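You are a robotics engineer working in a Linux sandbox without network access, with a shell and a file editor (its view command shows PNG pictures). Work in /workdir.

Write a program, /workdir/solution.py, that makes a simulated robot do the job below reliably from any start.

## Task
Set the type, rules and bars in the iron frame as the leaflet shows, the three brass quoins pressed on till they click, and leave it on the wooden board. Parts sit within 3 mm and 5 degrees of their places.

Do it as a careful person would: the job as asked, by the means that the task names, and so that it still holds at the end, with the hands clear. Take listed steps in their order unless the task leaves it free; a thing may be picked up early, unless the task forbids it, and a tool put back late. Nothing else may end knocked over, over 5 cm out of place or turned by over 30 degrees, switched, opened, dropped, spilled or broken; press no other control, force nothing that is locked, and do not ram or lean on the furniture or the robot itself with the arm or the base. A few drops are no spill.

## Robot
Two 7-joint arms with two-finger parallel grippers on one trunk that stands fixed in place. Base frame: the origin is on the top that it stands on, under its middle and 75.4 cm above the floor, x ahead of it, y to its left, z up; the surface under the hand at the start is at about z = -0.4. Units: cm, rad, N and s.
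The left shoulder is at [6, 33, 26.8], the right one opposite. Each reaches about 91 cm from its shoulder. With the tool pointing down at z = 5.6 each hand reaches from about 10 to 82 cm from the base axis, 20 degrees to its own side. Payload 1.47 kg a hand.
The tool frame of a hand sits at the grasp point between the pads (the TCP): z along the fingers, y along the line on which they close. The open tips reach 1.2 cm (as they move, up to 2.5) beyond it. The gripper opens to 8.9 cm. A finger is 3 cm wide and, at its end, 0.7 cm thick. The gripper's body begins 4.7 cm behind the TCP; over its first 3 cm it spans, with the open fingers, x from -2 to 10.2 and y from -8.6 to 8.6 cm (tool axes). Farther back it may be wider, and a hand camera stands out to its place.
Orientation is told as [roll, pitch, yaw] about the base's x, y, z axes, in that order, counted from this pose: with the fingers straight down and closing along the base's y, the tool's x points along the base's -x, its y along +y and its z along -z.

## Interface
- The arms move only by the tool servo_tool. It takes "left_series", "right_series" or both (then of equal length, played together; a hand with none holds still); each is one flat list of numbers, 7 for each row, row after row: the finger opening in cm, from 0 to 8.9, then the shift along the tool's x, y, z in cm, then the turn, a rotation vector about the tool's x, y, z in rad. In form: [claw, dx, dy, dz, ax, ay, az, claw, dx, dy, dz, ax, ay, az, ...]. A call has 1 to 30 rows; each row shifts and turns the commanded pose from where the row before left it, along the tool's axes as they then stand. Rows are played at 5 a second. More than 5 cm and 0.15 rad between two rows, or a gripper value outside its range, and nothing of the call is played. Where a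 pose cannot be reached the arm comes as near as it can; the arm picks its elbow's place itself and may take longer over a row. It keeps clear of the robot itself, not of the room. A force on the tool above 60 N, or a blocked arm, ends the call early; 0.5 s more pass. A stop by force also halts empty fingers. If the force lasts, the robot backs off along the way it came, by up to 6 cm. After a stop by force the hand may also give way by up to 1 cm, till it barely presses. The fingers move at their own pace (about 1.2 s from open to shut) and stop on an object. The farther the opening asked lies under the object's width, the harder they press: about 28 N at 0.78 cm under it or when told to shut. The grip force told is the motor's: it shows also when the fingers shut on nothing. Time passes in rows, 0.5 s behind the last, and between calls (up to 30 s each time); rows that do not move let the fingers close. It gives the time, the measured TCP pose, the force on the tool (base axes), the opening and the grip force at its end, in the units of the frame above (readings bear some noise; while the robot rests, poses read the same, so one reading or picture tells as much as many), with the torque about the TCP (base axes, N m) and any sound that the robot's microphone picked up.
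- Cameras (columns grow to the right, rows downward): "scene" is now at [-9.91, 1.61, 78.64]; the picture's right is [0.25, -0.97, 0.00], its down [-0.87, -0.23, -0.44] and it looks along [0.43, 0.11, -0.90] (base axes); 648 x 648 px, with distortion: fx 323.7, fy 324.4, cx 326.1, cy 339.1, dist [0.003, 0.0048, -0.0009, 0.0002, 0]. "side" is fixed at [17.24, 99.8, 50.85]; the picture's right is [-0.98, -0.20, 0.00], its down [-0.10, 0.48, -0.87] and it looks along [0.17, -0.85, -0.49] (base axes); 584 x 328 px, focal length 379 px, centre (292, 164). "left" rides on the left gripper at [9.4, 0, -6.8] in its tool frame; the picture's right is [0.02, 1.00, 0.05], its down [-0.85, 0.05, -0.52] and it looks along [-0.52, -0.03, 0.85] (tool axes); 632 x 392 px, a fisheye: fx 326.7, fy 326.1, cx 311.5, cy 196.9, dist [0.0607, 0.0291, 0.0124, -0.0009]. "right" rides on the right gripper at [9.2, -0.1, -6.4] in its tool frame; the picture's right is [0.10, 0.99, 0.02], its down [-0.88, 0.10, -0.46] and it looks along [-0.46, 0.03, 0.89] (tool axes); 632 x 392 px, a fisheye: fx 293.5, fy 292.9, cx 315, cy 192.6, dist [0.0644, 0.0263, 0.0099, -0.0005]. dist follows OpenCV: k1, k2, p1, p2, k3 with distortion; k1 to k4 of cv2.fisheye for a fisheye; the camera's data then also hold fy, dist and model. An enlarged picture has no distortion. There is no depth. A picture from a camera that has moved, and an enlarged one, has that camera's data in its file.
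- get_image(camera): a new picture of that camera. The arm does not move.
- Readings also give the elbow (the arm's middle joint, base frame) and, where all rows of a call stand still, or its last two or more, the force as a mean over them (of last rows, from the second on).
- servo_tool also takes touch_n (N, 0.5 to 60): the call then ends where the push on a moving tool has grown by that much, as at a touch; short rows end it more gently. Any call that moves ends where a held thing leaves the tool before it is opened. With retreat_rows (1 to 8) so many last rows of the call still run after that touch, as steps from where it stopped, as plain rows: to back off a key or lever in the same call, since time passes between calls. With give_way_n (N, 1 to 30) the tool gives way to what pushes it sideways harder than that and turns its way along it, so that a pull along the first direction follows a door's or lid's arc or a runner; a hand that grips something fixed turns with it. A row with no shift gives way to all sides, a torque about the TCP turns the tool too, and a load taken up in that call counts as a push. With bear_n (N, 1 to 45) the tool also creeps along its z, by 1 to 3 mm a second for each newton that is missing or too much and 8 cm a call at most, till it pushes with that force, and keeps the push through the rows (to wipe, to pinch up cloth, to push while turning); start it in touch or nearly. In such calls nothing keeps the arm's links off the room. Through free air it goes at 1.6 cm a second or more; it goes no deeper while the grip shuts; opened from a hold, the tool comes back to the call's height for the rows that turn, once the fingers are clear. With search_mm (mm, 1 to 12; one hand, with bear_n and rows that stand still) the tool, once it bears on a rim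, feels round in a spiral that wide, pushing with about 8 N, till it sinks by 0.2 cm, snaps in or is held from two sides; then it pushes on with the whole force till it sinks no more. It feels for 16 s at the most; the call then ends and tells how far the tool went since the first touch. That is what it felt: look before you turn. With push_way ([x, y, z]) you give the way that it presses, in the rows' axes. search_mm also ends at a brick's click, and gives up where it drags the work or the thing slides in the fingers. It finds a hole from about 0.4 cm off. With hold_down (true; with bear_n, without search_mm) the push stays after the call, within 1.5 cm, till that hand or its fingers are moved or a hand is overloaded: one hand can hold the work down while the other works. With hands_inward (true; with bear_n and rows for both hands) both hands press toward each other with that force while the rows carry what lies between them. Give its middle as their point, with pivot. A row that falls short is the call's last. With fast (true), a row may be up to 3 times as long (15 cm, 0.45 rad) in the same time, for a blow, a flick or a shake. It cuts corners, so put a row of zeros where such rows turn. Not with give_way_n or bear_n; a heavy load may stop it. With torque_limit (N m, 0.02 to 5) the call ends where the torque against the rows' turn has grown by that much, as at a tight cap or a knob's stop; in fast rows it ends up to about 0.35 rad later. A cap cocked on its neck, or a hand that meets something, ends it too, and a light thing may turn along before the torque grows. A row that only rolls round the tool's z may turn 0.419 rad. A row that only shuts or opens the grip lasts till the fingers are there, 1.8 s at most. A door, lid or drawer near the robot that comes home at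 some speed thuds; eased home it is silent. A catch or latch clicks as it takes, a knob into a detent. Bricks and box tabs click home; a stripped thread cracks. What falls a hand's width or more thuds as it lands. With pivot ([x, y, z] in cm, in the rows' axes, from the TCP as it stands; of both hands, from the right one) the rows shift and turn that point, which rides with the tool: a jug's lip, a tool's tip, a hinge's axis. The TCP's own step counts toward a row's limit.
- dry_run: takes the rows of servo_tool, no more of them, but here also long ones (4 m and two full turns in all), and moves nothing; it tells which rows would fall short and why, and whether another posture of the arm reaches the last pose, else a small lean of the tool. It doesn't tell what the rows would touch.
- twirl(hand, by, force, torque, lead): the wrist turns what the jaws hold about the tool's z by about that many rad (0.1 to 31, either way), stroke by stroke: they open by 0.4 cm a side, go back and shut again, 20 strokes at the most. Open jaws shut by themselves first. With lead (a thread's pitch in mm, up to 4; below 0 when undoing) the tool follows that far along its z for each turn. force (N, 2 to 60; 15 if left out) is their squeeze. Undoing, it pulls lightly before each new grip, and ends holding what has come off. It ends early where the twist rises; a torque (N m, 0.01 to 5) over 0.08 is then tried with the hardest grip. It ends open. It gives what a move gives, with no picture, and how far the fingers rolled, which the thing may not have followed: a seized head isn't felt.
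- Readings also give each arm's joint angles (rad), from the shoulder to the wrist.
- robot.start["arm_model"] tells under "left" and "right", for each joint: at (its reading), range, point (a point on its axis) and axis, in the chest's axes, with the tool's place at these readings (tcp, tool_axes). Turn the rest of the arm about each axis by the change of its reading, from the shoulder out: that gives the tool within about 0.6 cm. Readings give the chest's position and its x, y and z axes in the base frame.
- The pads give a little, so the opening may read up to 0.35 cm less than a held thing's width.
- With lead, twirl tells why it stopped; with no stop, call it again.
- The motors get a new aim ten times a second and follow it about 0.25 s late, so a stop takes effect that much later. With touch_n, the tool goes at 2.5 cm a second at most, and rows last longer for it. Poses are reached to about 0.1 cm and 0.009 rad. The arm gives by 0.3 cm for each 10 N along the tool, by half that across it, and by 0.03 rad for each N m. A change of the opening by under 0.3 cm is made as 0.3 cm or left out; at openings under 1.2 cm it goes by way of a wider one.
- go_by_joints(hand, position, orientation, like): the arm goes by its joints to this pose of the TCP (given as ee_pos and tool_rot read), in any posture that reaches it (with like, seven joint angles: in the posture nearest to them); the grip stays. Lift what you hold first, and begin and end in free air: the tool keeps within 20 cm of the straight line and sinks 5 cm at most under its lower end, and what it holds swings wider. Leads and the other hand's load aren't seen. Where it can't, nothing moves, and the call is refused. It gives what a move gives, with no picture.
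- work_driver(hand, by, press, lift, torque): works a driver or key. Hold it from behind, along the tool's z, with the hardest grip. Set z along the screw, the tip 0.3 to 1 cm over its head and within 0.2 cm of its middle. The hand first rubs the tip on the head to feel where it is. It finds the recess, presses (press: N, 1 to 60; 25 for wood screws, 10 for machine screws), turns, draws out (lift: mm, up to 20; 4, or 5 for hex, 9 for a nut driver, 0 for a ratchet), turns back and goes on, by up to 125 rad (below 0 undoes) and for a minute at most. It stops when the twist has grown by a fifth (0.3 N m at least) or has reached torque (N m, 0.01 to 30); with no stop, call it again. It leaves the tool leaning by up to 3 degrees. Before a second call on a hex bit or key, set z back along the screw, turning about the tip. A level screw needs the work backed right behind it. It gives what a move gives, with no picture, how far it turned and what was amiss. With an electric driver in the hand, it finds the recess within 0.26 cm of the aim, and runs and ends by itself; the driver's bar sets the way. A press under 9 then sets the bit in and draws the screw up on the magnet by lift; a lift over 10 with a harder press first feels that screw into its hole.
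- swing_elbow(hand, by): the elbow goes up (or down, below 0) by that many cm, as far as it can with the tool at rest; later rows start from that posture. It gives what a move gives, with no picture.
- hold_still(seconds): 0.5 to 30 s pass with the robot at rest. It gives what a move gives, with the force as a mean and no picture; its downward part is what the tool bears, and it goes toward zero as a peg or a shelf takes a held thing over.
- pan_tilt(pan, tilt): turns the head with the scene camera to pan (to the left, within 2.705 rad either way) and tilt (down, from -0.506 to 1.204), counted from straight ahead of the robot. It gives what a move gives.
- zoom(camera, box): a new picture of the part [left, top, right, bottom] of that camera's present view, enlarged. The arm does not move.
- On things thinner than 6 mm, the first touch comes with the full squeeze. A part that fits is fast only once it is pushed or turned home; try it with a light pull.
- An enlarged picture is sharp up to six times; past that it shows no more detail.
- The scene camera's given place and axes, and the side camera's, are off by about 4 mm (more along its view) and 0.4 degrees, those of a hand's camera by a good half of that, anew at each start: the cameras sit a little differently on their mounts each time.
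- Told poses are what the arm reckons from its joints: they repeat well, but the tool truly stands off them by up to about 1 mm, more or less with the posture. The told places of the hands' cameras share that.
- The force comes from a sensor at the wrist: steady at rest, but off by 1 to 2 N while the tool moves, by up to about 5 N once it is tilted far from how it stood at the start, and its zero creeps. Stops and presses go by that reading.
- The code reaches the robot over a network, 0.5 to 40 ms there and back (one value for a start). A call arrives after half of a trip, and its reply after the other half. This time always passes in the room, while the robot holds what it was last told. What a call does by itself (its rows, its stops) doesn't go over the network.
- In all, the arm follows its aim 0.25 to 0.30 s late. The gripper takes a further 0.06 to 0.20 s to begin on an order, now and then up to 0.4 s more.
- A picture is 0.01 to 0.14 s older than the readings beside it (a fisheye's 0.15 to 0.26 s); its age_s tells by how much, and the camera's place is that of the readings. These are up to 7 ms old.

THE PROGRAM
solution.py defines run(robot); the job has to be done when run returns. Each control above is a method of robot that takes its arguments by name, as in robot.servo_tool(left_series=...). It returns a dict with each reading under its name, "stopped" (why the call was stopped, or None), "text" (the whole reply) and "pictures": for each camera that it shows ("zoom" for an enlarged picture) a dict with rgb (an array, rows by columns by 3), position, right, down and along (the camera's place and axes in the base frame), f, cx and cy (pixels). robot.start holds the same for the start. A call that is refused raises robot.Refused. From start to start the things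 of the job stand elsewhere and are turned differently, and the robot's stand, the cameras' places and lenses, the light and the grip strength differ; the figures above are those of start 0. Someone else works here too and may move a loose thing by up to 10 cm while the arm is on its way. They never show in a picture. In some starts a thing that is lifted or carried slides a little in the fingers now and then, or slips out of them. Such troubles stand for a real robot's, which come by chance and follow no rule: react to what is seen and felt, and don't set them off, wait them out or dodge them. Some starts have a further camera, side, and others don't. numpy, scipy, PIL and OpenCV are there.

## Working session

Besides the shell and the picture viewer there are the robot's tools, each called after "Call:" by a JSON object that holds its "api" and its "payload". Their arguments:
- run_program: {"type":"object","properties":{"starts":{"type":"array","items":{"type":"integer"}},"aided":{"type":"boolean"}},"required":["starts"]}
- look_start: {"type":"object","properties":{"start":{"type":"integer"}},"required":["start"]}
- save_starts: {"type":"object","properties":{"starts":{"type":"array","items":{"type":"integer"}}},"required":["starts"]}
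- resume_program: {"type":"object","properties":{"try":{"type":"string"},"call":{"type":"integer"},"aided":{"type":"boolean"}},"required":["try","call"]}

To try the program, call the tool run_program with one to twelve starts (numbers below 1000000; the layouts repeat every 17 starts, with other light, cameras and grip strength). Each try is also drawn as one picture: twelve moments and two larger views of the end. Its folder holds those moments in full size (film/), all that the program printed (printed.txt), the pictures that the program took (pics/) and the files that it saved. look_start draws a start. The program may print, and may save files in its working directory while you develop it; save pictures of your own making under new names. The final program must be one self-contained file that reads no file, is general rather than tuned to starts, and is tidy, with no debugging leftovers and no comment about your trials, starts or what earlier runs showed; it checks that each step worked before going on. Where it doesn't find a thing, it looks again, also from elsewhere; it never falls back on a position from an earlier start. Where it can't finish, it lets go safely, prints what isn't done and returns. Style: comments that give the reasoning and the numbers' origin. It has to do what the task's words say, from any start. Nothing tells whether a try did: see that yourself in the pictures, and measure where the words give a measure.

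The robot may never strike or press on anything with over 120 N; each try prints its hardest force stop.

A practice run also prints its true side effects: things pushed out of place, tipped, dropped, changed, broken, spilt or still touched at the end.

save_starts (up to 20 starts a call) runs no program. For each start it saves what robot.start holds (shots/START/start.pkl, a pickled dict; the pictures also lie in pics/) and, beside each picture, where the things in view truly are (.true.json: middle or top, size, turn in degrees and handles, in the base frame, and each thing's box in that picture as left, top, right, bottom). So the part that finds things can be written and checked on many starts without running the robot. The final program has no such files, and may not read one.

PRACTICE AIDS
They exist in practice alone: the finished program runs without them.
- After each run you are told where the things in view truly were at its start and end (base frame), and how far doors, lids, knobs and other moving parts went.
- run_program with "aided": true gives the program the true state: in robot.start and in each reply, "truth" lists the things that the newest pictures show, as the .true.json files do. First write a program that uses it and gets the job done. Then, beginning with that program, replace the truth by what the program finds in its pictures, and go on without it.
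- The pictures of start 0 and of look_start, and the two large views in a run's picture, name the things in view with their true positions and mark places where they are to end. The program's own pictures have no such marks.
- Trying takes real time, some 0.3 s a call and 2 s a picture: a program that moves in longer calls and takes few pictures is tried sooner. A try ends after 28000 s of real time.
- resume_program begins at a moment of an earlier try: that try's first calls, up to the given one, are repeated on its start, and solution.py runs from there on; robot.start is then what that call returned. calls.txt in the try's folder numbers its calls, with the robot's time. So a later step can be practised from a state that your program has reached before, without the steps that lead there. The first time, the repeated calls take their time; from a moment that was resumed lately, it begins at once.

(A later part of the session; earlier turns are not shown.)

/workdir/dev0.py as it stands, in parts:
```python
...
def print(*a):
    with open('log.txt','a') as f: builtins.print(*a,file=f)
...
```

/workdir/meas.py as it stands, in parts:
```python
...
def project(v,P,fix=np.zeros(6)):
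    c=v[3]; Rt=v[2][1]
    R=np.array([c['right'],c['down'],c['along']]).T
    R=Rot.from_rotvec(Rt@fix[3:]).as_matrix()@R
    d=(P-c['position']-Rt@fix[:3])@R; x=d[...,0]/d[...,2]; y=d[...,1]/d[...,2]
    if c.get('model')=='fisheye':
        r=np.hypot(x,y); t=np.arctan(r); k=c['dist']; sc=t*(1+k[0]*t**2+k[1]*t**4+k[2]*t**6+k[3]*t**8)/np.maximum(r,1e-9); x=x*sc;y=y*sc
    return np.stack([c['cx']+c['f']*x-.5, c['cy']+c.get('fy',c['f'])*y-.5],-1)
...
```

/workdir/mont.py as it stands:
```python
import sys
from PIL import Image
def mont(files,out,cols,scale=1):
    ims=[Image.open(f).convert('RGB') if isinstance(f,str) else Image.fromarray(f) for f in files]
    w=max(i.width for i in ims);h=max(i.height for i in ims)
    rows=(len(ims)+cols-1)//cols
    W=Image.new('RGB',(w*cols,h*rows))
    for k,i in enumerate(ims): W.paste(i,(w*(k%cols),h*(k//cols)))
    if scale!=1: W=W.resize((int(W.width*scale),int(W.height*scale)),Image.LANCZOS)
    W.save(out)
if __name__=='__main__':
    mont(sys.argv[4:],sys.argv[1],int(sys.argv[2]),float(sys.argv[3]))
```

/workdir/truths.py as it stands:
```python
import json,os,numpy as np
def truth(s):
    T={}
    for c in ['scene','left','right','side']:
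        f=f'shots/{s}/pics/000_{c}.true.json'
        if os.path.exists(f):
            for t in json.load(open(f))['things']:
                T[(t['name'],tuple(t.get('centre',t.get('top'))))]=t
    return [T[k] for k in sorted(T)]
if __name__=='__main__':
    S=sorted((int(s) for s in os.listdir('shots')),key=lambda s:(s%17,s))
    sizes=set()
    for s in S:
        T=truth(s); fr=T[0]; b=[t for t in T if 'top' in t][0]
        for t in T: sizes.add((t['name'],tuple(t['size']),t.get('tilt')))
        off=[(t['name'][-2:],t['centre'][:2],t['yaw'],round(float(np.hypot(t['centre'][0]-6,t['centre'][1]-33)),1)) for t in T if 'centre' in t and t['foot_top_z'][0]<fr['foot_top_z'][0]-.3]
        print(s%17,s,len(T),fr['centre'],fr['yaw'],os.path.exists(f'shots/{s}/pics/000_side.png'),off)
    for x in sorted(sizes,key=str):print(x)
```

View /workdir/v/a.png

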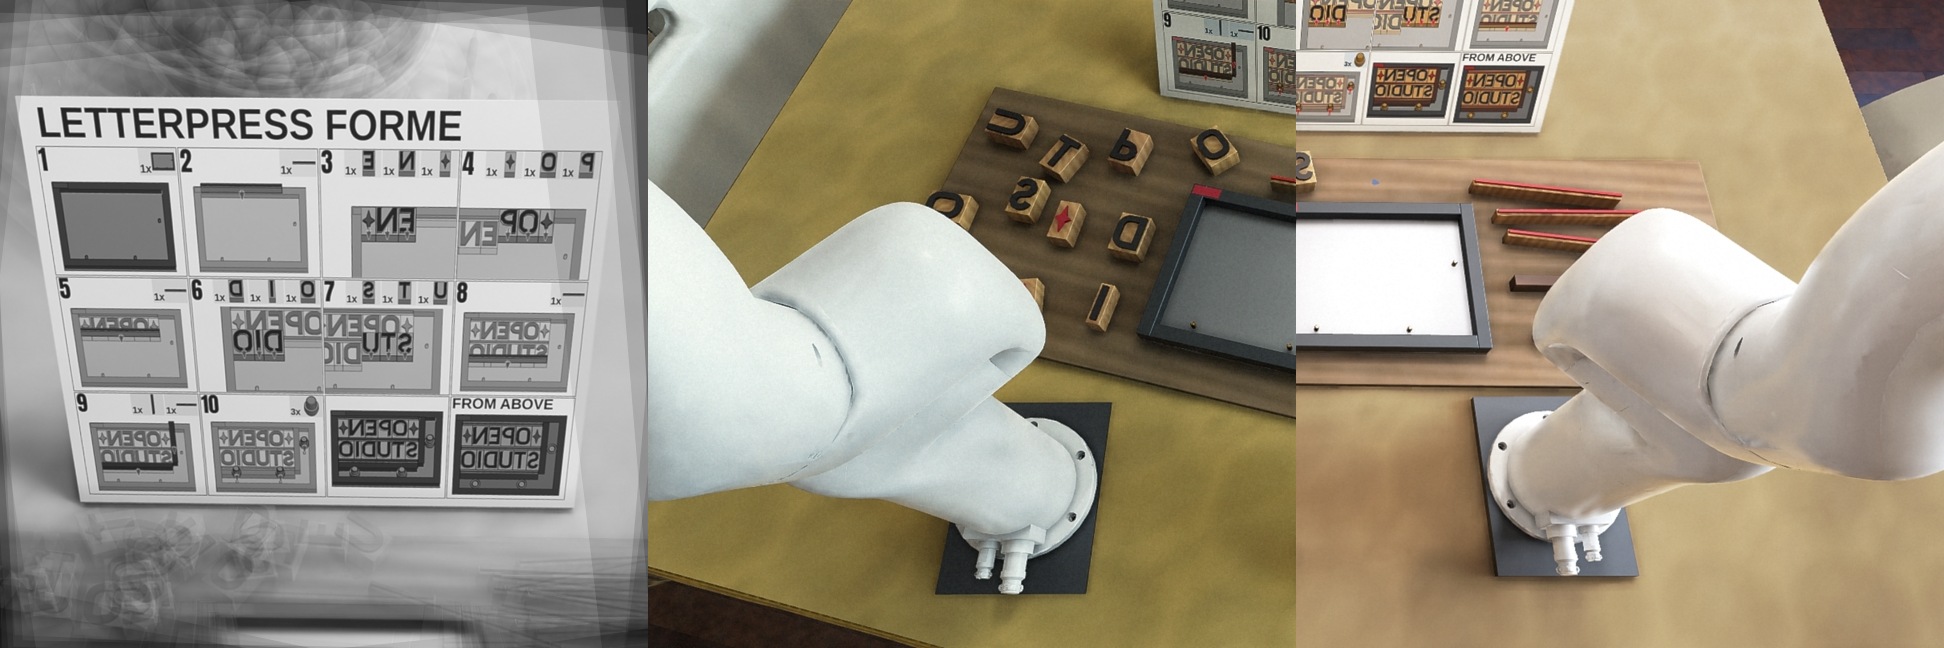

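```bash
cd /workdir; mkdir -p src; cat > src/a_head.py <<'EOF'
"""Set the letterpress forme "OPEN STUDIO" in the iron frame and lock it with the quoins.

Every part is found by matching the edges of its solid model in the pictures.
A finger needs room beside the part that it holds, so a part is set down a
finger's thickness short of its place and then slid home towards the frame's red
corner, which squares it up against its neighbours.  Lengths are in cm, angles
in rad, forces in N; a pose is a 4 x 4 matrix in the robot's base frame.
"""
import itertools
from collections import namedtuple

import cv2
import numpy as np
from scipy import fft
from scipy.spatial.transform import Rotation

PI = np.pi
X, Y, Z = np.eye(3)


# ---------------------------------------------------------------- geometry

def turn(vector):
    """The rotation matrix of a rotation vector."""
    return cv2.Rodrigues(np.asarray(vector, float))[0]


def make_pose(position=(0, 0, 0), axes=np.eye(3)):
    pose = np.eye(4)
    pose[:3, :3], pose[:3, 3] = axes, position
    return pose


def flat_pose(x, y, z, yaw=0.0):
    return make_pose((x, y, z), turn(Z * yaw))


def inverse(pose):
    return make_pose(-pose[:3, 3] @ pose[:3, :3], pose[:3, :3].T)


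def apply(pose, points):
    return np.asarray(points, float) @ pose[:3, :3].T + pose[:3, 3]


def shifted(pose, shift):
    return make_pose(pose[:3, 3] + shift, pose[:3, :3])


def yaw_of(pose):
    return np.arctan2(pose[1, 0], pose[0, 0])


def wrap(angle, period=2 * PI):
    return (angle + period / 2) % period - period / 2


def unit(vectors):
    return vectors / np.maximum(np.linalg.norm(vectors, axis=-1, keepdims=True), 1e-9)


class Box:
    """A solid block between the corners `low` and `high`, given in the axes of `pose`."""

    def __init__(self, pose, low, high):
        low, high = np.array(low, float), np.array(high, float)
        self.axes = pose[:3, :3]
        self.middle = apply(pose, (low + high) / 2)
        self.half = abs(high - low) / 2

    def corners(self):
        signs = np.array(list(itertools.product((-1, 1), repeat=3)))
        return self.middle + (signs * self.half) @ self.axes.T

    def gap(self, other):
        """The clearance along the face normal that parts the two best; below 0 they overlap."""
        ways = np.hstack([self.axes, other.axes]).T
        spans = abs(ways @ self.axes) @ self.half + abs(ways @ other.axes) @ other.half
        return (abs(ways @ (other.middle - self.middle)) - spans).max()

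    def hides(self, eye, points):
        """Which sight lines pass through the block before they reach their points."""
        start = (eye - self.middle) @ self.axes
        rays = (points - eye) @ self.axes + 1e-9
        one, two = (-self.half - start) / rays, (self.half - start) / rays
        enter, leave = np.minimum(one, two).max(-1), np.maximum(one, two).min(-1)
        return (enter < leave) & (enter < 1) & (enter > 0)


def least_gap(boxes, others):
    return min((a.gap(b) for a in boxes for b in others), default=99.0)


EOF
cat > src/b_shapes.py <<'EOF'
# ---------------------------------------------------------------- the kit
# Sizes of the kit's parts, measured on them and on the leaflet's view from above.
# A part's own origin is the middle of its foot.

BODY, TYPE_HIGH, LINE = 2.0, 2.33, 4.2      # a block's height, that with its relief, its length
FRAME_SIZE, WALL, BED = (22.2, 16.9, 2.0), 1.4, 0.5     # BED: thickness of the frame's floor
BOARD_THICK = 0.9
CORNER = np.array([WALL - FRAME_SIZE[0] / 2, FRAME_SIZE[1] / 2 - WALL])    # inside the red mark
PINS = [(-6.44, -6.04), (3.16, -6.04), (8.66, 1.61)]
PIN_RADIUS, PIN_HIGH = 0.23, 0.95
QUOIN_PROFILE = [(0.75, 0.0), (1.0, 1.1), (1.0, 2.0), (0.68, 2.0), (0.68, 3.6)]   # radius, height


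def rounded(x, y, r, quarters):
    """Corner arcs of radius r of the rectangle +-x, +-y; quarter 0 is the upper right one."""
    points = []
    for q in quarters:
        sx, sy = ((1, 1), (-1, 1), (-1, -1), (1, -1))[q]
        points += [(sx * (x - r) + r * np.cos(a), sy * (y - r) + r * np.sin(a))
                   for a in (q + np.linspace(0, 1, 5)) * PI / 2]
    return points


def with_half_turn(points):
    return points + [(-x, -y) for x, y in points]


def rectangle(x, y):
    return with_half_turn([(x, -y), (x, y)])


# Block width and the outlines of the mirrored relief, which lies to the left of each outline.
TYPE = {
    "star": (2.1, [with_half_turn([(.85, 0), (.32, .34), (0, 1.5), (-.32, .34)])]),
    "N": (3.3, [with_half_turn([(-1.45, 1.8), (-1.45, -1.8), (-.73, -1.8), (.83, .65),
                                (.83, -1.8)])]),
    "E": (2.5, [[(-1.05, 1.8), (-1.05, 1.18), (.43, 1.18), (.43, .31), (-.74, .31), (-.74, -.31),
                 (.43, -.31), (.43, -1.18), (-1.05, -1.18), (-1.05, -1.8), (1.05, -1.8),
                 (1.05, 1.8)]]),
    "P": (2.8, [[(1.2, 1.8), (-.1, 1.8), (-.75, 1.6), (-1.2, 1.02), (-1.2, .27), (-.75, -.32),
                 (-.1, -.53), (.58, -.53), (.58, -1.8), (1.2, -1.8)],
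                [(.58, 1.18), (.58, .09), (-.05, .09), (-.4, .22), (-.58, .48), (-.58, .8),
                 (-.4, 1.06), (-.05, 1.18)]]),
    "O": (3.2, [rounded(1.4, 1.8, 1.17, (0, 1, 2, 3)),
                rounded(.78, 1.18, .55, (0, 1, 2, 3))[::-1]]),
    "I": (1.4, [rectangle(.32, 1.8)]),
    "D": (3.1, [rounded(1.35, 1.8, 1.17, (1, 2)) + [(1.35, -1.8), (1.35, 1.8)],
                (rounded(.73, 1.18, .55, (1, 2)) + [(.73, -1.18), (.73, 1.18)])[::-1]]),
    "U": (3.0, [[(-.68, 1.8), (-1.3, 1.8)] + rounded(1.3, 1.8, 1.17, (2, 3))
                + [(1.3, 1.8), (.68, 1.8)] + rounded(.68, 1.18, .55, (2, 3))[::-1]]),
    "T": (2.75, [[(1.18, 1.8), (-1.18, 1.8), (-1.18, 1.18), (-.31, 1.18), (-.31, -1.8),
                  (.31, -1.8), (.31, 1.18), (1.18, 1.18)]]),
    "S": (2.55, [with_half_turn([(.69, 1.59), (.02, 1.8), (-.61, 1.63), (-1, 1.2), (-1.07, .95),
                                 (-.48, .77), (-.28, 1.11), (0, 1.18), (.29, 1.09), (.45, .87),
                                 (.44, .65), (.13, .45), (-.67, .13), (-1.06, -.41),
                                 (-1.06, -1.07)])]),
}


class Shape:
    """A solid, as points along its edges.

    Each point has the normals of the two faces that meet there and shows when the
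    number of those that face the camera lies in its range.  `marked` points outline
    the relief, whose `ink` ("dark" or "red") tells which way the colour changes.
    """

    def __init__(self, size, stuff, ink=None, period=PI):
        self.size, self.stuff, self.ink = np.array(size, float), stuff, ink
        self.period = period        # the turn after which it looks the same; 0 if it is round
        self.rows = []

    def line(self, a, b, one, two, facing=(1, 2), marked=False, count=None):
        a, b = np.array(a, float), np.array(b, float)
        # Short edges get more than their share of points: they alone tell where a bar ends.
        count = count or int(np.clip(np.linalg.norm(b - a) / 0.45, 6, 24))
        for share in (np.arange(count) + 0.5) / count:
            self.rows.append([*(a + (b - a) * share), *unit(b - a), *one, *two, *facing, marked])

    def sides(self, outline):
        corners = np.c_[outline, np.zeros(len(outline))]
        for a, b in zip(corners, np.roll(corners, -1, 0)):
            yield a, b, np.cross(unit(b - a), Z)

    def block(self, high):
        for a, b, out in self.sides(rectangle(*self.size[:2] / 2)):
            self.line(a + Z * high, b + Z * high, Z, out)
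            self.line(a, b, -Z, out)
            self.line(b, b + Z * high, out, unit(b - a), facing=(1, 1), count=3)
        return self

    def relief(self, outlines, low, high):
        # Where the relief's flank shows, its colour ends at the foot, elsewhere at the top.
        for a, b, out in itertools.chain(*map(self.sides, outlines)):
            count = int(np.clip(round(np.linalg.norm(b - a) / 0.22), 1, 30))
            self.line(a + Z * high, b + Z * high, Z, -out, (2, 2), True, count)
            self.line(a + Z * low, b + Z * low, Z, out, (2, 2), True, count)
        return self

    def finish(self):
        self.rows = np.array(self.rows)
        return self

    def edges(self, pose, eye):
        """The edge points that face the eye: places, directions, and which are marked."""
        sight = apply(inverse(pose), eye) - self.rows[:, :3]
        facing = sum((sight * self.rows[:, k:k + 3]).sum(1) > 0 for k in (6, 9))
        rows = self.rows[(facing >= self.rows[:, 12]) & (facing <= self.rows[:, 13])]
        return apply(pose, rows[:, :3]), rows[:, 3:6] @ pose[:3, :3].T, rows[:, 14] > 0

    def box(self, pose, grow=0.0):
        return Box(pose, self.size * (-.5, -.5, 0) - grow, self.size * (.5, .5, 1) + grow)


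def frame_shape():
    shape = Shape(FRAME_SIZE, "iron", "red", 2 * PI).block(FRAME_SIZE[2])
    top = Z * FRAME_SIZE[2]
    for a, b, out in shape.sides(rectangle(*abs(CORNER))):
        shape.line(a + top, b + top, Z, Z)
        shape.line(a + Z * BED, b + Z * BED, Z, -out, facing=(2, 2))
    mark = np.array(rectangle(1.45, 0.52)) + (-9.6, 7.75)
    return shape.relief([mark], top[2], top[2]).finish()


def quoin_shape(facets=24):
    radius, high = np.max(QUOIN_PROFILE, 0)
    shape = Shape((2 * radius, 2 * radius, high), "brass", period=0)
    for k in range(facets):
        before, out, after = (turn(Z * 2 * PI * (k + d) / facets) @ X for d in (-.5, 0, .5))
        along = np.cross(Z, out) * 0.05
        for (r0, z0), (r1, z1) in zip(QUOIN_PROFILE, QUOIN_PROFILE[1:]):
            if z1 > z0:
                slope = Z * (r0 - r1) / (z1 - z0)
                shape.line(out * r0 + Z * z0, out * r1 + Z * z1, before + slope, after + slope,
                           facing=(1, 1), count=4)
        # The knob hides the far side of the lower rims.
        for (r, z), face in zip(QUOIN_PROFILE[::2], (out - 0.3 * Z, out + 0.15 * Z, Z)):
            shape.line(out * r + Z * z - along, out * r + Z * z + along, face, face, count=1)
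    return shape.finish()


def make_shapes():
    shapes = {"frame": frame_shape(), "quoin": quoin_shape()}
    for name, (width, outlines) in TYPE.items():
        shape = Shape((width, LINE, TYPE_HIGH), "wood", "red" if name == "star" else "dark",
                      PI if name in ("star", "N", "O", "I", "S") else 2 * PI)
        shapes[name] = shape.block(BODY).relief(outlines, BODY, TYPE_HIGH).finish()
    rule = Shape((16.0, 0.8, TYPE_HIGH), "wood", "red").block(BODY)
    shapes["rule"] = rule.relief([rectangle(7.9, 0.18)], BODY, TYPE_HIGH).finish()
    for name, length in (("long bar", 16.0), ("short bar", 10.8)):
        shapes[name] = Shape((length, 1.2, 1.6), "hardwood").block(1.6).finish()
    return shapes


SHAPES = make_shapes()


EOF
cat > src/c_vision.py <<'EOF'
# ---------------------------------------------------------------- seeing
# Pictures are kept as logarithms, so that neither exposure nor colour cast
# changes the step across an edge.

INK = {"dark": np.float32([-.6, -.4, 0]), "red": np.float32([1, -1.7, .7])}
EDGE_STEP = {None: 0.035, "dark": 0.06, "red": 0.04}   # slope per pixel that counts as half an edge

Sighting = namedtuple("Sighting", "kind pose score")


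class View:
    """A picture with its camera's geometry; `blocks` are solids known to be in the way."""

    def __init__(self, picture, blocks=()):
        self.picture, self.blocks = picture, list(blocks)
        self.log = np.log(cv2.GaussianBlur(np.float32(picture["rgb"]), (0, 0), 0.7) + 20)
        self.correct(np.zeros(6))

    def correct(self, error):
        """Allow for the camera's error on its mount: a shift and a turn, in its own axes."""
        axes = np.array([self.picture[k] for k in ("right", "down", "along")], float).T
        self.eye = np.array(self.picture["position"], float) + axes @ error[:3]
        self.axes = axes @ turn(error[3:])

    def project(self, points):
        return to_pixels(self.picture, (points - self.eye) @ self.axes)

    def covers(self, points, margin=3):
        pixels = self.project(points)
        limit = np.array(self.log.shape[1::-1]) - 1 - margin
        return ((pixels > margin) & (pixels < limit)).all(-1)

    def sees(self, points, blocks=()):
        seen = self.covers(points)
        for block in [*self.blocks, *blocks]:
            seen &= ~block.hides(self.eye, points)
        return seen

    def sample(self, pixels):
        return cv2.remap(self.log, np.float32(pixels), None, cv2.INTER_LINEAR,
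                         borderMode=cv2.BORDER_REPLICATE)

    def colours(self, points):
        return self.sample(self.project(points)[None])[0]

    def scale(self, point):
        """Pixels per cm at that point."""
        return self.picture["f"] / np.linalg.norm(point - self.eye)


def to_pixels(camera, points):
    """Project points given in the camera's axes; enlarged pictures have no distortion."""
    flat = points[..., :2] / np.maximum(points[..., 2:], 1e-3)
    if camera.get("model") == "fisheye":
        radius = np.maximum(np.linalg.norm(flat, axis=-1, keepdims=True), 1e-9)
        angle = np.arctan(radius)
        flat = flat * angle * np.polyval([*camera["dist"][::-1], 1], angle ** 2) / radius
    focal = (camera["f"], camera.get("fy", camera["f"]))
    return flat * focal + (camera["cx"] - 0.5, camera["cy"] - 0.5)


class Plan:
    """A square of a view, redrawn as seen from straight above at the height of `middle`."""
    CELL = 0.125

    def __init__(self, view, middle, half):
        self.view, self.middle = view, np.array(middle, float)
        self.n = fft.next_fast_len(int(2 * half / self.CELL))
        steps = (np.arange(self.n) - self.n // 2) * self.CELL
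        self.grid = self.middle + np.stack([*np.meshgrid(steps, steps), np.zeros((self.n,) * 2)], -1)
        image = cv2.GaussianBlur(view.sample(view.project(self.grid)), (0, 0), 0.6)
        dx, dy = (cv2.Sobel(image, -1, a, 1 - a, scale=1 / 8) for a in (1, 0))
        self.slope = (dx + 1j * dy) * view.covers(self.grid)[..., None]
        self.spectra = {}

    def spectrum(self, ink):
        """Edge directions as complex numbers; doubled in angle where their sign is unknown."""
        if ink not in self.spectra:
            if ink:
                slope = self.slope @ INK[ink]
                field = slope / np.hypot(abs(slope), 1.5 * EDGE_STEP[ink])
            else:
                power = (abs(self.slope) ** 2).mean(-1)
                nearby = cv2.blur(power, (5, 5))
                field = (self.slope ** 2).mean(-1) / (np.maximum(power, 1.5 * nearby)
                                                      + (0.7 * EDGE_STEP[None]) ** 2)
            self.spectra[ink] = fft.fft2(np.complex64(field))
        return self.spectra[ink]

    def match(self, shape, pose):
        """How well the shape's upper edges fit, for every shift of the pose across the plan."""
        eye = self.view.eye
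        points, ways, marked = shape.edges(pose, eye)
        upper = (points[:, 2] > self.middle[2] - 0.6) & (abs(ways[:, 2]) < 0.5)
        points, ways, marked = points[upper], ways[upper], marked[upper]
        points = eye + (points - eye) * (self.middle[2] - eye[2]) / (points[:, 2:] - eye[2])
        cells = np.rint((points - self.middle)[:, :2] / self.CELL).astype(int) % self.n
        inward = 1j * (ways[:, 0] + 1j * ways[:, 1])
        total = 0
        for ink, chosen, values in ((None, ~marked, inward ** 2), (shape.ink, marked, inward)):
            if chosen.any():
                stencil = np.zeros((self.n, self.n), np.complex64)
                np.add.at(stencil, (cells[chosen, 1], cells[chosen, 0]), values[chosen])
                total = total + self.spectrum(ink) * fft.fft2(stencil).conj()
        return fft.ifft2(total).real / len(points)


def resting(shape, axes, x, y, level):
    """The pose with these axes in which the shape's middle is over x, y and it lies on `level`."""
    box = shape.box(make_pose(axes=axes))
    return make_pose((x - box.middle[0], y - box.middle[1], level - box.corners()[:, 2].min()), axes)


def guesses(view, shape, spot, reach, plans, lie=np.eye(3), yaws=None, most=4):
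    """Likely poses of a shape within `reach` of `spot`, which is on the surface that bears it."""
    box = shape.box(resting(shape, lie, *spot))
    radius = np.linalg.norm((box.corners() - box.middle)[:, :2], axis=1).max()
    key = (round(box.corners()[:, 2].max(), 2), 3 * np.ceil(radius / 3))
    if key not in plans:
        plans[key] = Plan(view, (spot[0], spot[1], key[0]), reach + key[1] + 0.3)
    plan = plans[key]
    if yaws is None:
        # Steps in which the shape's farthest point moves by 3 mm.
        period = shape.period if lie[2, 2] > 0.9 else 2 * PI
        yaws = np.linspace(0, period, max(1, int(period * radius / 0.3)), endpoint=False)
    poses = [resting(shape, turn(Z * yaw) @ lie, *spot) for yaw in yaws]
    best, which = np.full((plan.n, plan.n), -1, np.float32), np.zeros((plan.n, plan.n), int)
    for k, pose in enumerate(poses):
        score = plan.match(shape, pose)
        which[score > best] = k
        best = np.maximum(best, score)
    inside = abs(plan.grid - plan.middle).max(-1) <= reach
    peaks = np.argwhere((best == cv2.dilate(best, np.ones((7, 7)))) & (best > 0.3) & inside)
    peaks = sorted(map(tuple, peaks), key=lambda cell: -best[cell])[:most]
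    return [shifted(poses[which[cell]], plan.grid[cell] - plan.middle) for cell in peaks]


def trace(view, shape, pose, reach, blocks=()):
    """Look across each visible edge point for the edge in the picture, up to `reach` pixels off.

    Gives the points, their normals in the picture, the offsets found (pixels), how
    sure each edge is (0 to 1), which are marked, and the share of the shape in sight.
    """
    points, ways, marked = shape.edges(pose, view.eye)
    seen = view.sees(points, blocks)
    if seen.sum() < 12:
        return None
    points, ways, marked = points[seen], ways[seen], marked[seen]
    pixels = view.project(points)
    along = unit(view.project(points + 0.01 * ways) - pixels)
    across = np.c_[along[:, 1], -along[:, 0]]
    offsets = np.arange(-np.ceil(2 * reach) - 3, np.ceil(2 * reach) + 4) / 2
    line = pixels[:, None] + offsets[:, None] * across[:, None]
    before, middle, after = (view.sample(line + k * along[:, None]) for k in (-1.5, 0, 1.5))
    profile = (before + middle + after) / 3
    slope, askew = (profile[:, 4:] - profile[:, :-4]) / 2, (after - before)[:, 2:-2] / 3
    strength = (np.linalg.norm(slope, axis=-1) - np.linalg.norm(askew, axis=-1)) / 3 ** 0.5
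    strength /= EDGE_STEP[None]
    if marked.any():
        ink = INK[shape.ink]
        strength[marked] = (slope[marked] @ ink - abs(askew[marked] @ ink)) / EDGE_STEP[shape.ink]
    left, here, right, offsets = strength[:, :-2], strength[:, 1:-1], strength[:, 2:], offsets[3:-3]
    crest = np.where((here >= left) & (here > right), np.maximum(here, 0), 0)
    pick = np.arange(len(points)), (crest ** 0.5 * np.exp(-(offsets / reach) ** 2)).argmax(1)
    bend = np.minimum(left + right - 2 * here, -1e-6)[pick]
    found = offsets[pick[1]] + np.clip(0.25 * (left - right)[pick] / bend, -0.25, 0.25)
    sure = crest[pick] ** 2 / (crest[pick] ** 2 + 0.5)
    return points, across, found, sure, marked, seen.mean()


def pixel_slopes(view, points, across):
    """How many pixels each point moves across its edge per cm along the base's axes."""
    pixels = view.project(points)
    return np.stack([((view.project(points + 0.01 * way) - pixels) * across).sum(1) / 0.01
                     for way in (X, Y, Z)], 1)


FLAT, ANY_HEIGHT, ANY_WAY = (0, 1, 5), (0, 1, 2, 5), (0, 1, 2, 3, 4, 5)


def refine(views, shape, pose, free=FLAT, blocks=(), reaches=(.22, .15, .1, .08)):
    """Draw the pose onto the edges in the views; `free` lists the shifts and turns allowed."""
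    free = [k for k in free if shape.period or k != 5 or len(free) == 6]
    for reach in reaches:
        middle = shape.box(pose).middle
        normal, wanted = 1e-1 * np.eye(len(free)), np.zeros(len(free))
        for view in views:
            pixels = max(1.3, reach * view.scale(middle))
            traced = trace(view, shape, pose, pixels, blocks)
            if traced:
                points, across, found, sure, marked, _ = traced
                slopes = pixel_slopes(view, points, across)
                slopes = np.c_[slopes, np.cross(points - middle, slopes)][:, free]
                weights = sure * (1 + marked) / (1 + (1.5 * found / pixels) ** 2)
                normal += slopes.T @ (slopes * weights[:, None])
                wanted += slopes.T @ (found * weights)
        step = np.zeros(6)
        step[free] = np.linalg.solve(normal, wanted)
        pose = make_pose(middle + step[:3], turn(step[3:])) @ shifted(pose, -middle)
    return pose


def face_colours(view, shape, pose, blocks):
    """Colours on the faces of the shape that show, and on the ground around it."""
    spots = []
    if shape.period:
        box = Box(pose, shape.size * (-.5, -.5, 0), (*shape.size[:2] / 2, min(shape.size[2], BODY)))
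        pairs = np.array(list(itertools.product(np.linspace(-.75, .75, 6), repeat=2)))
        for axis, sign in itertools.product(range(3), (-1, 1)):
            face = box.middle + (np.insert(pairs, axis, sign, 1) * box.half) @ box.axes.T
            spots += list(face[unit(view.eye - face) @ box.axes[:, axis] * sign > 0.2])
    else:
        spots = apply(pose, list(itertools.product((-.3, 0, .3), (-.3, 0, .3), np.arange(.4, 3.5, .4))))
    spots = np.reshape(spots, (-1, 3))
    around = shape.box(pose, 1.2).corners()
    around = np.concatenate([around + (np.roll(around, k, 0) - around) * share
                             for k in (2, 4) for share in (0, .2)])
    spots, around = (p[view.sees(p, blocks)] for p in (spots, around))
    return [view.colours(p) if len(p) else np.zeros((1, 3)) for p in (spots, around)]


def judge(view, shape, pose, blocks=()):
    """From 0 to 1: how well the view bears out the shape at that pose."""
    traced = trace(view, shape, pose, max(1.3, 0.08 * view.scale(pose[:3, 3])), blocks)
    if not traced:
        return 0.0, 0, 0
    _, _, found, sure, marked, in_sight = traced
    support = sure / (1 + (found / max(1.2, 0.08 * view.scale(pose[:3, 3]))) ** 4)
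    return support[~marked].mean(), support[marked].mean() if marked.any() else 0, in_sight


EOF
cat > vis.py <<'EOF'
import glob,json,pickle,time
for f in ('a_head','b_shapes','c_vision'): exec(open(f'/workdir/src/{f}.py').read())
def load(png):
    c=json.load(open(png[:-4]+'.json')); c['rgb']=cv2.imread(png)[...,::-1].copy(); return c
def draw(view,items,k=1,crop=None):
    im=cv2.resize(np.ascontiguousarray(view.picture['rgb']),None,fx=k,fy=k,interpolation=cv2.INTER_CUBIC)
    for it in items:
        sh=SHAPES[it[0]] if isinstance(it[0],str) else it[0]
        P,_,m=sh.edges(it[1],view.eye); s=view.sees(P)
        for q,mm in zip(((view.project(P)+.5)*k-.5)[s],m[s]): cv2.circle(im,tuple(np.rint(q*8).astype(int)),6 if k>1 else 2,(0,255,255) if mm else (0,255,0),-1,cv2.LINE_AA,3)
        if len(it)>2: cv2.putText(im,f'{it[0][:2]}{it[2]:.2f}',tuple(np.clip(view.project(it[1][:3,3])*k+(-20,28),-999,9999).astype(int)),0,.42,(0,0,255),1)
    return im
EOF
cat > m3.py <<'EOF'
from vis import *
import mont
V=pickle.load(open('runs/005_start3/views.pkl','rb'))
views=[View(v[3]) for v in V[16:22]]+[View(load('runs/002_start14/pics/012_zoom.png'))]
for v in views[:6]: v.correct(np.zeros(6))
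out=[]
def crop(v,kind,p,k=4,r=55,at=None):
    im=draw(v,[(kind,p)],k); q=(v.project(SHAPES[kind].box(p).middle if at is None else apply(p,at))*k).astype(int)
    im=cv2.copyMakeBorder(im,r*k,r*k,r*k,r*k,0); return im[q[1]:q[1]+2*r*k,q[0]:q[0]+2*r*k]
for i,v in enumerate(views):
    z=.83 if i<6 else .2
    for kind,spot in (('quoin',(23,-20,z)),('long bar',(29,-20,z)),('short bar',(37,-33,z)),('rule',(36,-20,z))):
        t=time.time(); G=guesses(v,SHAPES[kind],spot,9,{},most=8); t1=time.time()
        R=[refine([v],SHAPES[kind],g) for g in G]; J=[judge(v,SHAPES[kind],p) for p in R]
        o=np.argsort([-j[0]*(j[2]>.8) for j in J])[:4]
        print(i,kind,round(t1-t,2),round(time.time()-t1,2),[(R[k][:2,3].round(1).tolist(),np.round(J[k][:2],2).tolist()) for k in o[:3]])
        if len(o) and i in(0,1,6) and kind=='quoin': out.append(crop(v,kind,R[o[0]]))
        if len(o) and i in(3,6) and kind!='quoin': out.append(crop(v,kind,R[o[0]],at=SHAPES[kind].size*(.45,0,.5)))
        if len(o) and i in(6,) and kind!='quoin': out.append(crop(v,kind,R[o[0]],at=SHAPES[kind].size*(-.45,0,.5)))
mont.mont(out,'v/a.png',4,.9)
EOF
python3 m3.py
```

```text
0 quoin 0.01 0.01 [([21.4, -14.2], [0.55, 0.0]), ([21.8, -19.8], [0.44, 0.0]), ([19.8, -23.9], [0.24, 0.0])]
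0 long bar 0.1 0.01 [([28.0, -19.7], [0.77, 0.0]), ([32.5, -20.4], [0.47, 0.0]), ([36.0, -22.0], [0.42, 0.0])]
0 short bar 0.05 0.01 [([37.3, -30.5], [0.72, 0.0]), ([32.3, -24.9], [0.42, 0.0]), ([36.4, -24.6], [0.41, 0.0])]
0 rule 0.12 0.02 [([32.2, -20.3], [0.48, 0.94]), ([35.3, -19.9], [0.44, 0.85]), ([35.6, -21.5], [0.39, 0.71])]
1 quoin 0.01 0.01 [([22.4, -14.5], [0.57, 0.0]), ([22.7, -20.0], [0.54, 0.0]), ([21.8, -26.7], [0.39, 0.0])]
1 long bar 0.09 0.01 [([28.2, -20.0], [0.74, 0.0]), ([28.2, -19.5], [0.66, 0.0]), ([31.9, -20.2], [0.45, 0.0])]
1 short bar 0.05 0.01 [([28.9, -25.0], [0.5, 0.0]), ([29.0, -26.0], [0.46, 0.0]), ([29.1, -26.5], [0.44, 0.0])]
1 rule 0.12 0.02 [([32.5, -20.6], [0.86, 0.72]), ([32.4, -19.7], [0.71, 0.67]), ([32.2, -18.6], [0.67, 0.64])]
2 quoin 0.01 0.01 [([21.8, -14.3], [0.69, 0.0]), ([22.2, -19.9], [0.5, 0.0]), ([22.1, -13.7], [0.26, 0.0])]
2 long bar 0.09 0.01 [([31.8, -20.4], [0.51, 0.0]), ([37.8, -19.5], [0.51, 0.0]), ([31.4, -21.3], [0.42, 0.0])]
2 short bar 0.05 0.01 [([37.4, -30.4], [0.62, 0.0]), ([35.8, -30.8], [0.57, 0.0]), ([30.2, -35.5], [0.43, 0.0])]
2 rule 0.12 0.02 [([32.2, -20.3], [0.73, 0.66]), ([35.2, -19.7], [0.63, 0.61]), ([38.6, -19.4], [0.58, 0.56])]
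3 quoin 0.01 0.01 [([23.2, -20.1], [0.4, 0.0]), ([22.4, -26.8], [0.38, 0.0]), ([24.5, -19.5], [0.26, 0.0])]
3 long bar 0.09 0.01 [([28.4, -19.9], [0.84, 0.0]), ([28.3, -19.2], [0.73, 0.0]), ([27.9, -16.7], [0.69, 0.0])]
3 short bar 0.05 0.01 [([37.6, -30.8], [0.75, 0.0]), ([36.7, -31.0], [0.57, 0.0]), ([29.0, -24.8], [0.56, 0.0])]
3 rule 0.12 0.02 [([39.1, -19.8], [0.7, 0.62]), ([35.7, -20.2], [0.7, 0.54]), ([35.4, -18.1], [0.58, 0.43])]
4 quoin 0.01 0.01 [([22.1, -26.0], [0.19, 0.0]), ([31.5, -26.2], [0.15, 0.0]), ([31.2, -27.6], [0.13, 0.0])]
4 long bar 0.09 0.01 [([35.2, -22.3], [0.71, 0.0]), ([36.5, -20.9], [0.49, 0.0]), ([34.8, -22.4], [0.34, 0.0])]
4 short bar 0.05 0.01 [([37.3, -30.5], [0.79, 0.0]), ([36.4, -30.8], [0.63, 0.0]), ([35.7, -24.8], [0.55, 0.0])]
4 rule 0.12 0.02 [([35.4, -21.0], [0.69, 0.47]), ([35.6, -21.9], [0.65, 0.42]), ([35.8, -23.0], [0.58, 0.39])]
5 quoin 0.01 0.01 [([31.9, -26.0], [0.26, 0.0]), ([21.7, -25.1], [0.21, 0.0]), ([30.8, -26.4], [0.2, 0.0])]
5 long bar 0.09 0.01 [([29.2, -26.6], [0.51, 0.0]), ([36.6, -22.3], [0.39, 0.0]), ([36.8, -23.4], [0.34, 0.0])]
5 short bar 0.05 0.01 [([37.7, -30.8], [0.73, 0.0]), ([28.9, -24.4], [0.7, 0.0]), ([36.2, -31.2], [0.58, 0.0])]
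5 rule 0.12 0.02 [([39.7, -22.3], [0.63, 0.48]), ([36.1, -22.2], [0.62, 0.37]), ([36.2, -23.3], [0.58, 0.37])]
6 quoin 0.01 0.01 [([25.4, -25.5], [0.77, 0.0]), ([24.7, -19.7], [0.75, 0.0]), ([30.6, -17.7], [0.31, 0.0])]
6 long bar 0.1 0.01 [([31.7, -25.4], [0.89, 0.0]), ([31.6, -22.4], [0.66, 0.0]), ([31.7, -26.7], [0.6, 0.0])]
6 short bar 0.05 0.01 [([39.1, -38.6], [0.88, 0.0]), ([31.7, -28.1], [0.73, 0.0]), ([38.4, -38.7], [0.64, 0.0])]
6 rule 0.12 0.02 [([35.7, -25.2], [0.82, 0.81]), ([40.0, -24.1], [0.8, 0.92]), ([44.9, -22.7], [0.78, 0.93])]
```

View /workdir/v/a.png

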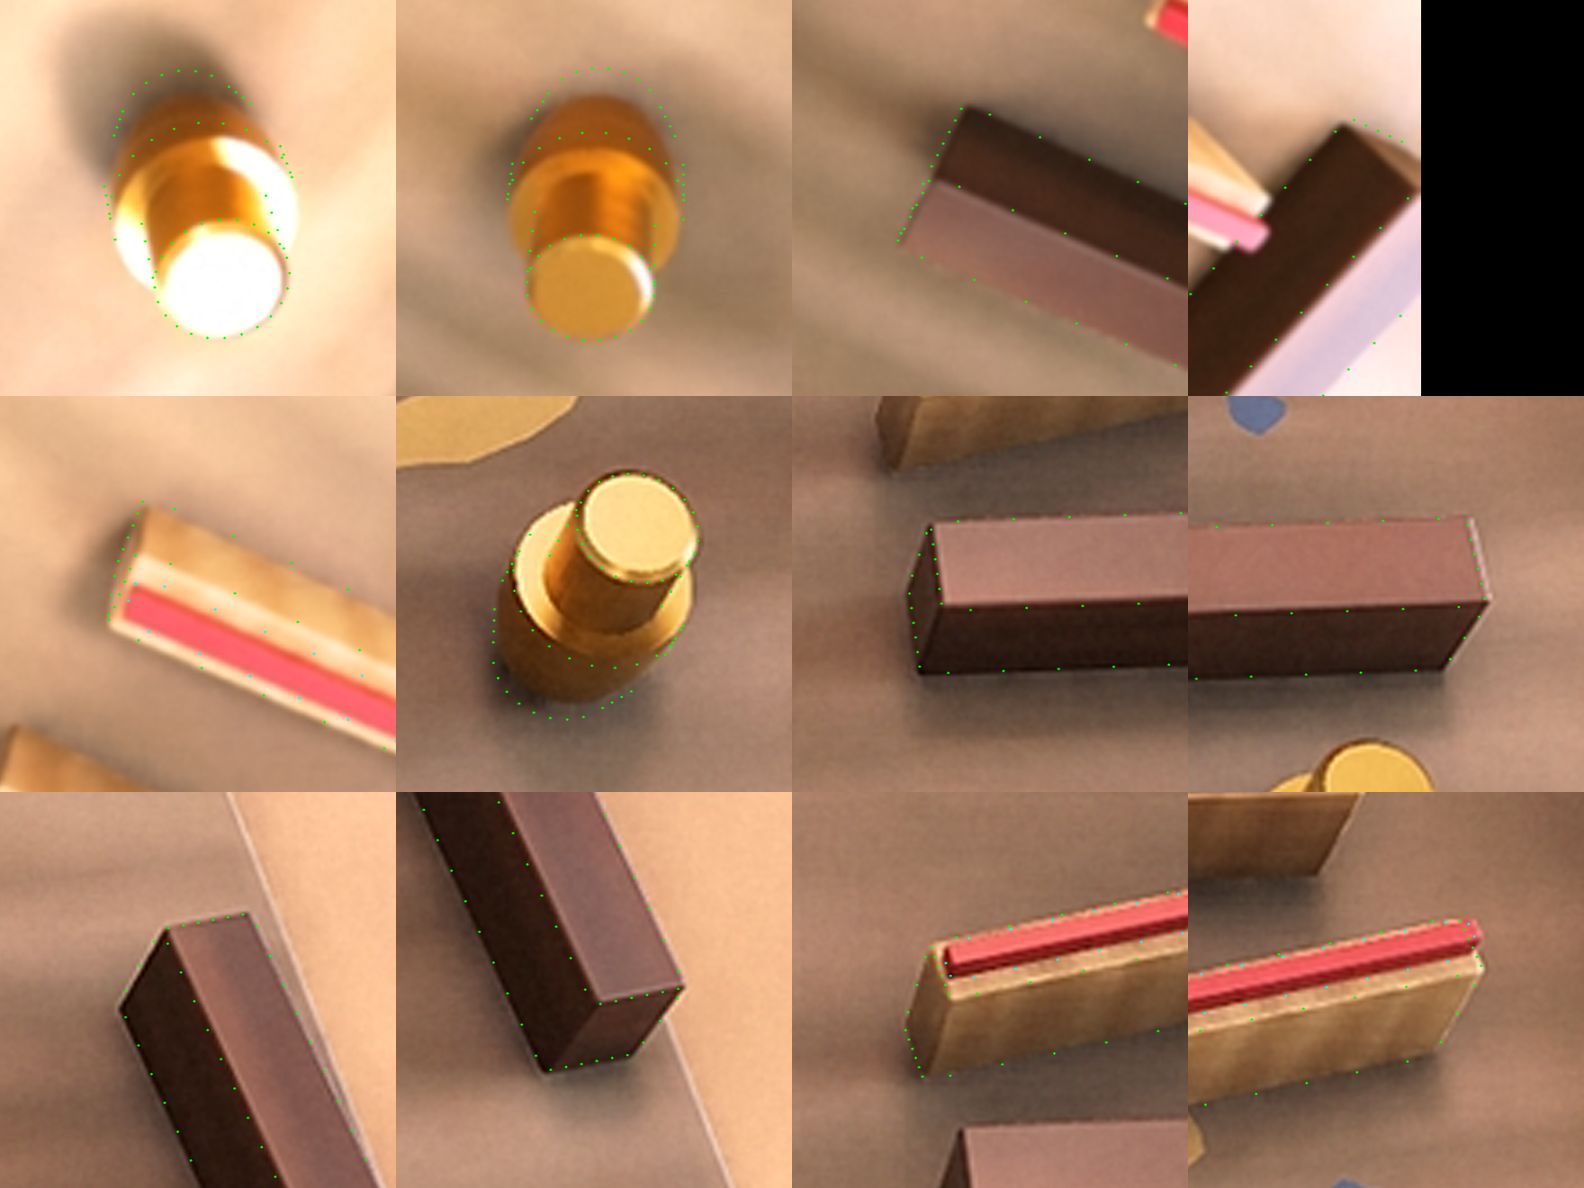

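```bash
cd /workdir; cat > m4.py <<'EOF'
import vis
from vis import *
V=pickle.load(open('runs/005_start3/views.pkl','rb'))
views=[View(v[3]) for v in V[16:22]]+[View(load('runs/002_start14/pics/012_zoom.png'))]+[View(load(f'runs/006_start{s}/pics/008_zoom.png')) for s in (0,7,10)]
Zs=[.83]*6+[.2,.5,.2,-.05]
def sc(v,sh,p):
    t=trace(v,sh,p,2.)
    return 0 if not t else (t[3]*np.exp(-(t[2]/.8)**2)).mean()
def fit(make,x,spot,most,thr):
    x=np.array(x); sh=make(x); S=[]
    for v,z in zip(views,Zs):
        G=[refine([v],sh,g,ANY_HEIGHT,reaches=(.3,.2,.2,.1,.1)) for g in guesses(v,sh,(*spot,z),10,{},most=8)]
        G=sorted(G,key=lambda p:-sc(v,sh,p))[:most]
        S+=[(v,p) for p in G if sc(v,sh,p)>thr and judge(v,sh,p)[2]>.9]
    def tot(x):
        sh=make(x); R=[(v,refine([v],sh,p,ANY_HEIGHT if sh.period else FLAT,reaches=(.12,.1))) for v,p in S]
        return np.mean([sc(v,sh,p) for v,p in R]),R
    b,S=tot(x)
    for d in (.12,.12,.06,.06,.03,.03,.02):
        for i in range(len(x)):
            for s in(-d,d):
                y=x.copy(); y[i]+=s; t,R=tot(y)
                if t>b: b,x,S=t,y,R; break
    print(len(S),x.round(2),b.round(3),[(views.index(v),round(p[2,3]-Zs[views.index(v)],1)) for v,p in S if sh.period])
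def q(x):
    vis.QUOIN_PROFILE[:]=[(x[0],0),(x[5],x[1]),(x[5],x[2]),(x[3],x[2]),(x[3],x[4])]; return quoin_shape()
fit(q,[.75,1.1,1.6,.68,3.1,.98],(23,-20),3,.4)
fit(lambda x:Shape((16,x[0],x[1]),'').block(x[1]).finish(),[1.2,1.6],(29,-20),1,.5)
fit(lambda x:Shape((10.8,x[0],x[1]),'').block(x[1]).finish(),[1.2,1.6],(35,-33),1,.5)
fit(lambda x:Shape((16,.8,2.33),'','red').block(x[0]).relief([rectangle(x[1],x[2])],x[0],x[3]).finish(),[1.9,7.9,.18,2.3],(37,-20),3,.45)
EOF
python3 m4.py | sed 's/np.float64//g'
```

```text
18 [0.75 0.92 1.66 0.68 3.07 0.98] 0.618 []
5 [1.17 1.68] 0.739 [(0, (-0.3)), (1, (-0.3)), (3, (-0.3)), (6, (-0.0)), (8, (0.0))]
9 [1.14 1.69] 0.719 [(0, (-0.4)), (1, (-0.1)), (2, (-0.2)), (3, (-0.3)), (4, (-0.4)), (6, (-0.0)), (7, (0.0)), (8, (0.1)), (9, (-0.3))]
3 [ 1.93  7.78 -0.08  2.2 ] 0.566 [(6, (0.3)), (6, (-1.6)), (6, (0.3))]
```

```bash
cd /workdir; python3 - <<'EOF'
import re
p='src/b_shapes.py'; s=open(p).read()
s=re.sub(r'QUOIN_PROFILE = .*','QUOIN_PROFILE = [(0.75, 0.0), (0.98, 0.95), (0.98, 1.68), (0.68, 1.68), (0.68, 3.1)]  # radius, z',s)
s=s.replace('(length, 1.2, 1.6), "hardwood").block(1.6)','(length, 1.2, 1.7), "hardwood").block(1.7)').replace('rectangle(7.9, 0.18)','rectangle(7.88, 0.18)')
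open(p,'w').write(s)
p='src/c_vision.py'; s=open(p).read()
s=s[:s.index('def judge')]+'''def judge(view, shape, pose, blocks=()):
    """From 0 to 1: how well the view bears out the shape at that pose."""
    reach = max(1.3, 0.08 * view.scale(pose[:3, 3]))
    traced = trace(view, shape, pose, reach, blocks)
    if not traced:
        return 0.0
    points, across, found, sure, marked, in_sight = traced
    support = sure / (1 + (found / reach) ** 4)
    overall = np.mean([support[group].mean() for group in (marked, ~marked) if group.sum() > 5])
    # A thing that fits along its sides but lacks an end is a piece of something else.
    local = apply(inverse(pose), points)[:, :2] / shape.size[:2]
    side = np.c_[local, -local].argmax(1)
    weakest = min(support[side == k].mean() for k in range(4) if (side == k).sum() > 2)
    return (0.75 * overall + 0.25 * weakest) * min(1.0, 0.45 + 0.75 * in_sight)


'''
open(p,'w').write(s)
EOF
cat > t1.py <<'EOF'
from vis import *
from truths import truth
import sys
rows=[]
def nm(t): return {'star ornament':'star','wooden rule':'rule','iron frame':'frame'}.get(t['name'],t['name'][-1].upper())
for s in (0,1,2,4,5,7,8,10,12,16):
    T=[t for t in truth(s) if 'centre' in t]; t0=time.time(); C=[]
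    for f,y0 in zip((6,7,8),(38,0,-38)):
        v=View(load(f'runs/006_start{s}/pics/00{f}_zoom.png'))
        for x in (12,38):
            for y in (y0-11,y0+11):
                plans={}
                for k,sh in SHAPES.items():
                    for g in guesses(v,sh,(x,y,.4),13,plans,most=6 if k in('rule','quoin') else 3):
                        p=refine([v],sh,g); a,b=face_colours(v,sh,p,())
                        C.append((judge(v,sh,p),k,p,a,b))
    C.sort(key=lambda c:-c[0]); keep=[]
    for c in C:
        if all(SHAPES[c[1]].box(c[2]).gap(SHAPES[d[1]].box(d[2]))>-.4 for d in keep): keep.append(c)
    o=[]
    for c in keep:
        ok=[t for t in T if nm(t)==c[1] and np.hypot(*(c[2][:2,3]-t['centre'][:2]))<2.2 and abs(wrap(yaw_of(c[2])-np.radians(t['yaw']),SHAPES[c[1]].period))<.07]
        if c[0]>.4: o.append(f"{c[1][:2]}{'' if ok else '?'}{c[0]*100:.0f}")
        rows.append((s,bool(ok),*c))
    print(s,round(time.time()-t0),len(C),' '.join(o),flush=True)
pickle.dump(rows,open('cands.pkl','wb'))
EOF
python3 t1.py
```

```text
0 30 415 O91 O89 lo?87 fr87 ru87 I86 st86 E85 ru?85 T84 P83 st83 N82 D82 qu?80 qu?79 qu?77 ru76 sh?76 lo?68 lo?66 qu?53 I?49 T?49 lo?48 T?46 qu?46 I?45 I?45 T?45 I?45 I?44 T?44 sh?44 U?41
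1 28 439 D86 I85 st84 P84 N83 O81 st81 O81 T79 S79 U75 lo?74 E71 ru67 ru66 lo?63 I?58 I?58 lo?54 sh?54 T?54 qu?53 sh?52 sh?51 qu?51 I?50 qu?49 qu?47 T?44 lo?44 st?44 I?42 T?41 T?41 O?41
2 25 426 sh?93 D91 st89 S88 O87 O86 T86 I85 U84 lo?84 N83 P80 qu?79 sh?79 qu?78 st78 E76 qu?73 lo?72 ru71 ru?68 ru68 sh?61 sh?59 T?57 sh?55 I?54 lo?53 T?51 I?50 sh?50 I?48 sh?45 sh?43 I?43 st?42 sh?42 qu?41
4 28 403 S90 D89 T87 O85 ru83 ru83 ru?83 O83 I82 st80 sh?80 N80 lo?79 E78 P77 qu?75 st74 U74 sh?68 qu?67 lo?59 lo?55 T?54 sh?53 T?53 sh?53 I?51 I?50 T?49 I?48 sh?47 qu?46 sh?45 S?45 N?44 qu?44 E?43 qu?42 E?41 lo?41 I?41
5 30 420 P87 S87 T87 U86 st86 O85 qu?85 st84 fr84 O84 ru84 ru?83 D83 E82 ru82 I81 qu?78 N78 sh?67 E?55 qu?51 T?51 I?50 I?49 T?49 qu?47 qu?46 T?46 sh?43 sh?42 sh?42 sh?41
7 32 427 sh?91 st87 I87 D86 ru85 st84 U84 T84 O83 fr82 ru?82 P81 qu?79 qu?78 qu?77 E76 N76 ru72 lo?62 lo?60 lo?58 I?52 I?51 T?49 T?49 qu?49 T?48 S48 qu?47 qu?47 T?46 I?45 I?44 S?43 qu?43 I?43 sh?41
8 25 440 I89 D87 st85 O85 S85 T84 P83 U82 lo?81 lo?78 sh?78 ru?78 qu?77 ru77 ru75 qu?73 qu?70 sh?68 sh?65 qu?65 lo?65 qu?60 I?60 lo?58 lo?54 qu?53 I?53 O51 I?50 T?49 N?49 sh?48 I?46 qu?45 I?45 E?42 I?41 I?41 lo?41 qu?41
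10 24 403 lo?89 st89 st88 qu?84 ru83 I81 O81 T80 ru?80 O80 D79 qu?78 E78 fr77 qu?77 P75 ru71 S62 lo?60 T?58 sh?58 I?49 lo?49 I?47 sh?45 lo?43 I?43 I?41 lo?40
12 24 430 O92 T92 S91 O88 P87 st87 U85 D85 E85 st84 qu?84 I83 N81 qu?80 ru?80 sh?80 ru79 lo?77 fr75 qu?74 ru71 I?55 I?53 I?51 T?50 I?50 qu?48 lo?47 qu?46 T?45 sh?45 I?44 I?44 I?41 U?40
16 25 440 st85 P83 qu?83 D82 U82 O82 st81 qu?80 I80 O80 sh?79 ru79 lo?78 S77 N77 lo?77 E74 ru?74 qu?70 lo?63 lo?59 qu?57 qu?57 lo?57 sh?56 qu?56 qu?56 qu?55 I?54 lo?53 sh?53 I?50 I?49 U?49 lo?49 I?48 lo?46 sh?45 I?43 lo?43 sh?42 I?42 I?42 qu?42 O?41 qu?41 P?40
```

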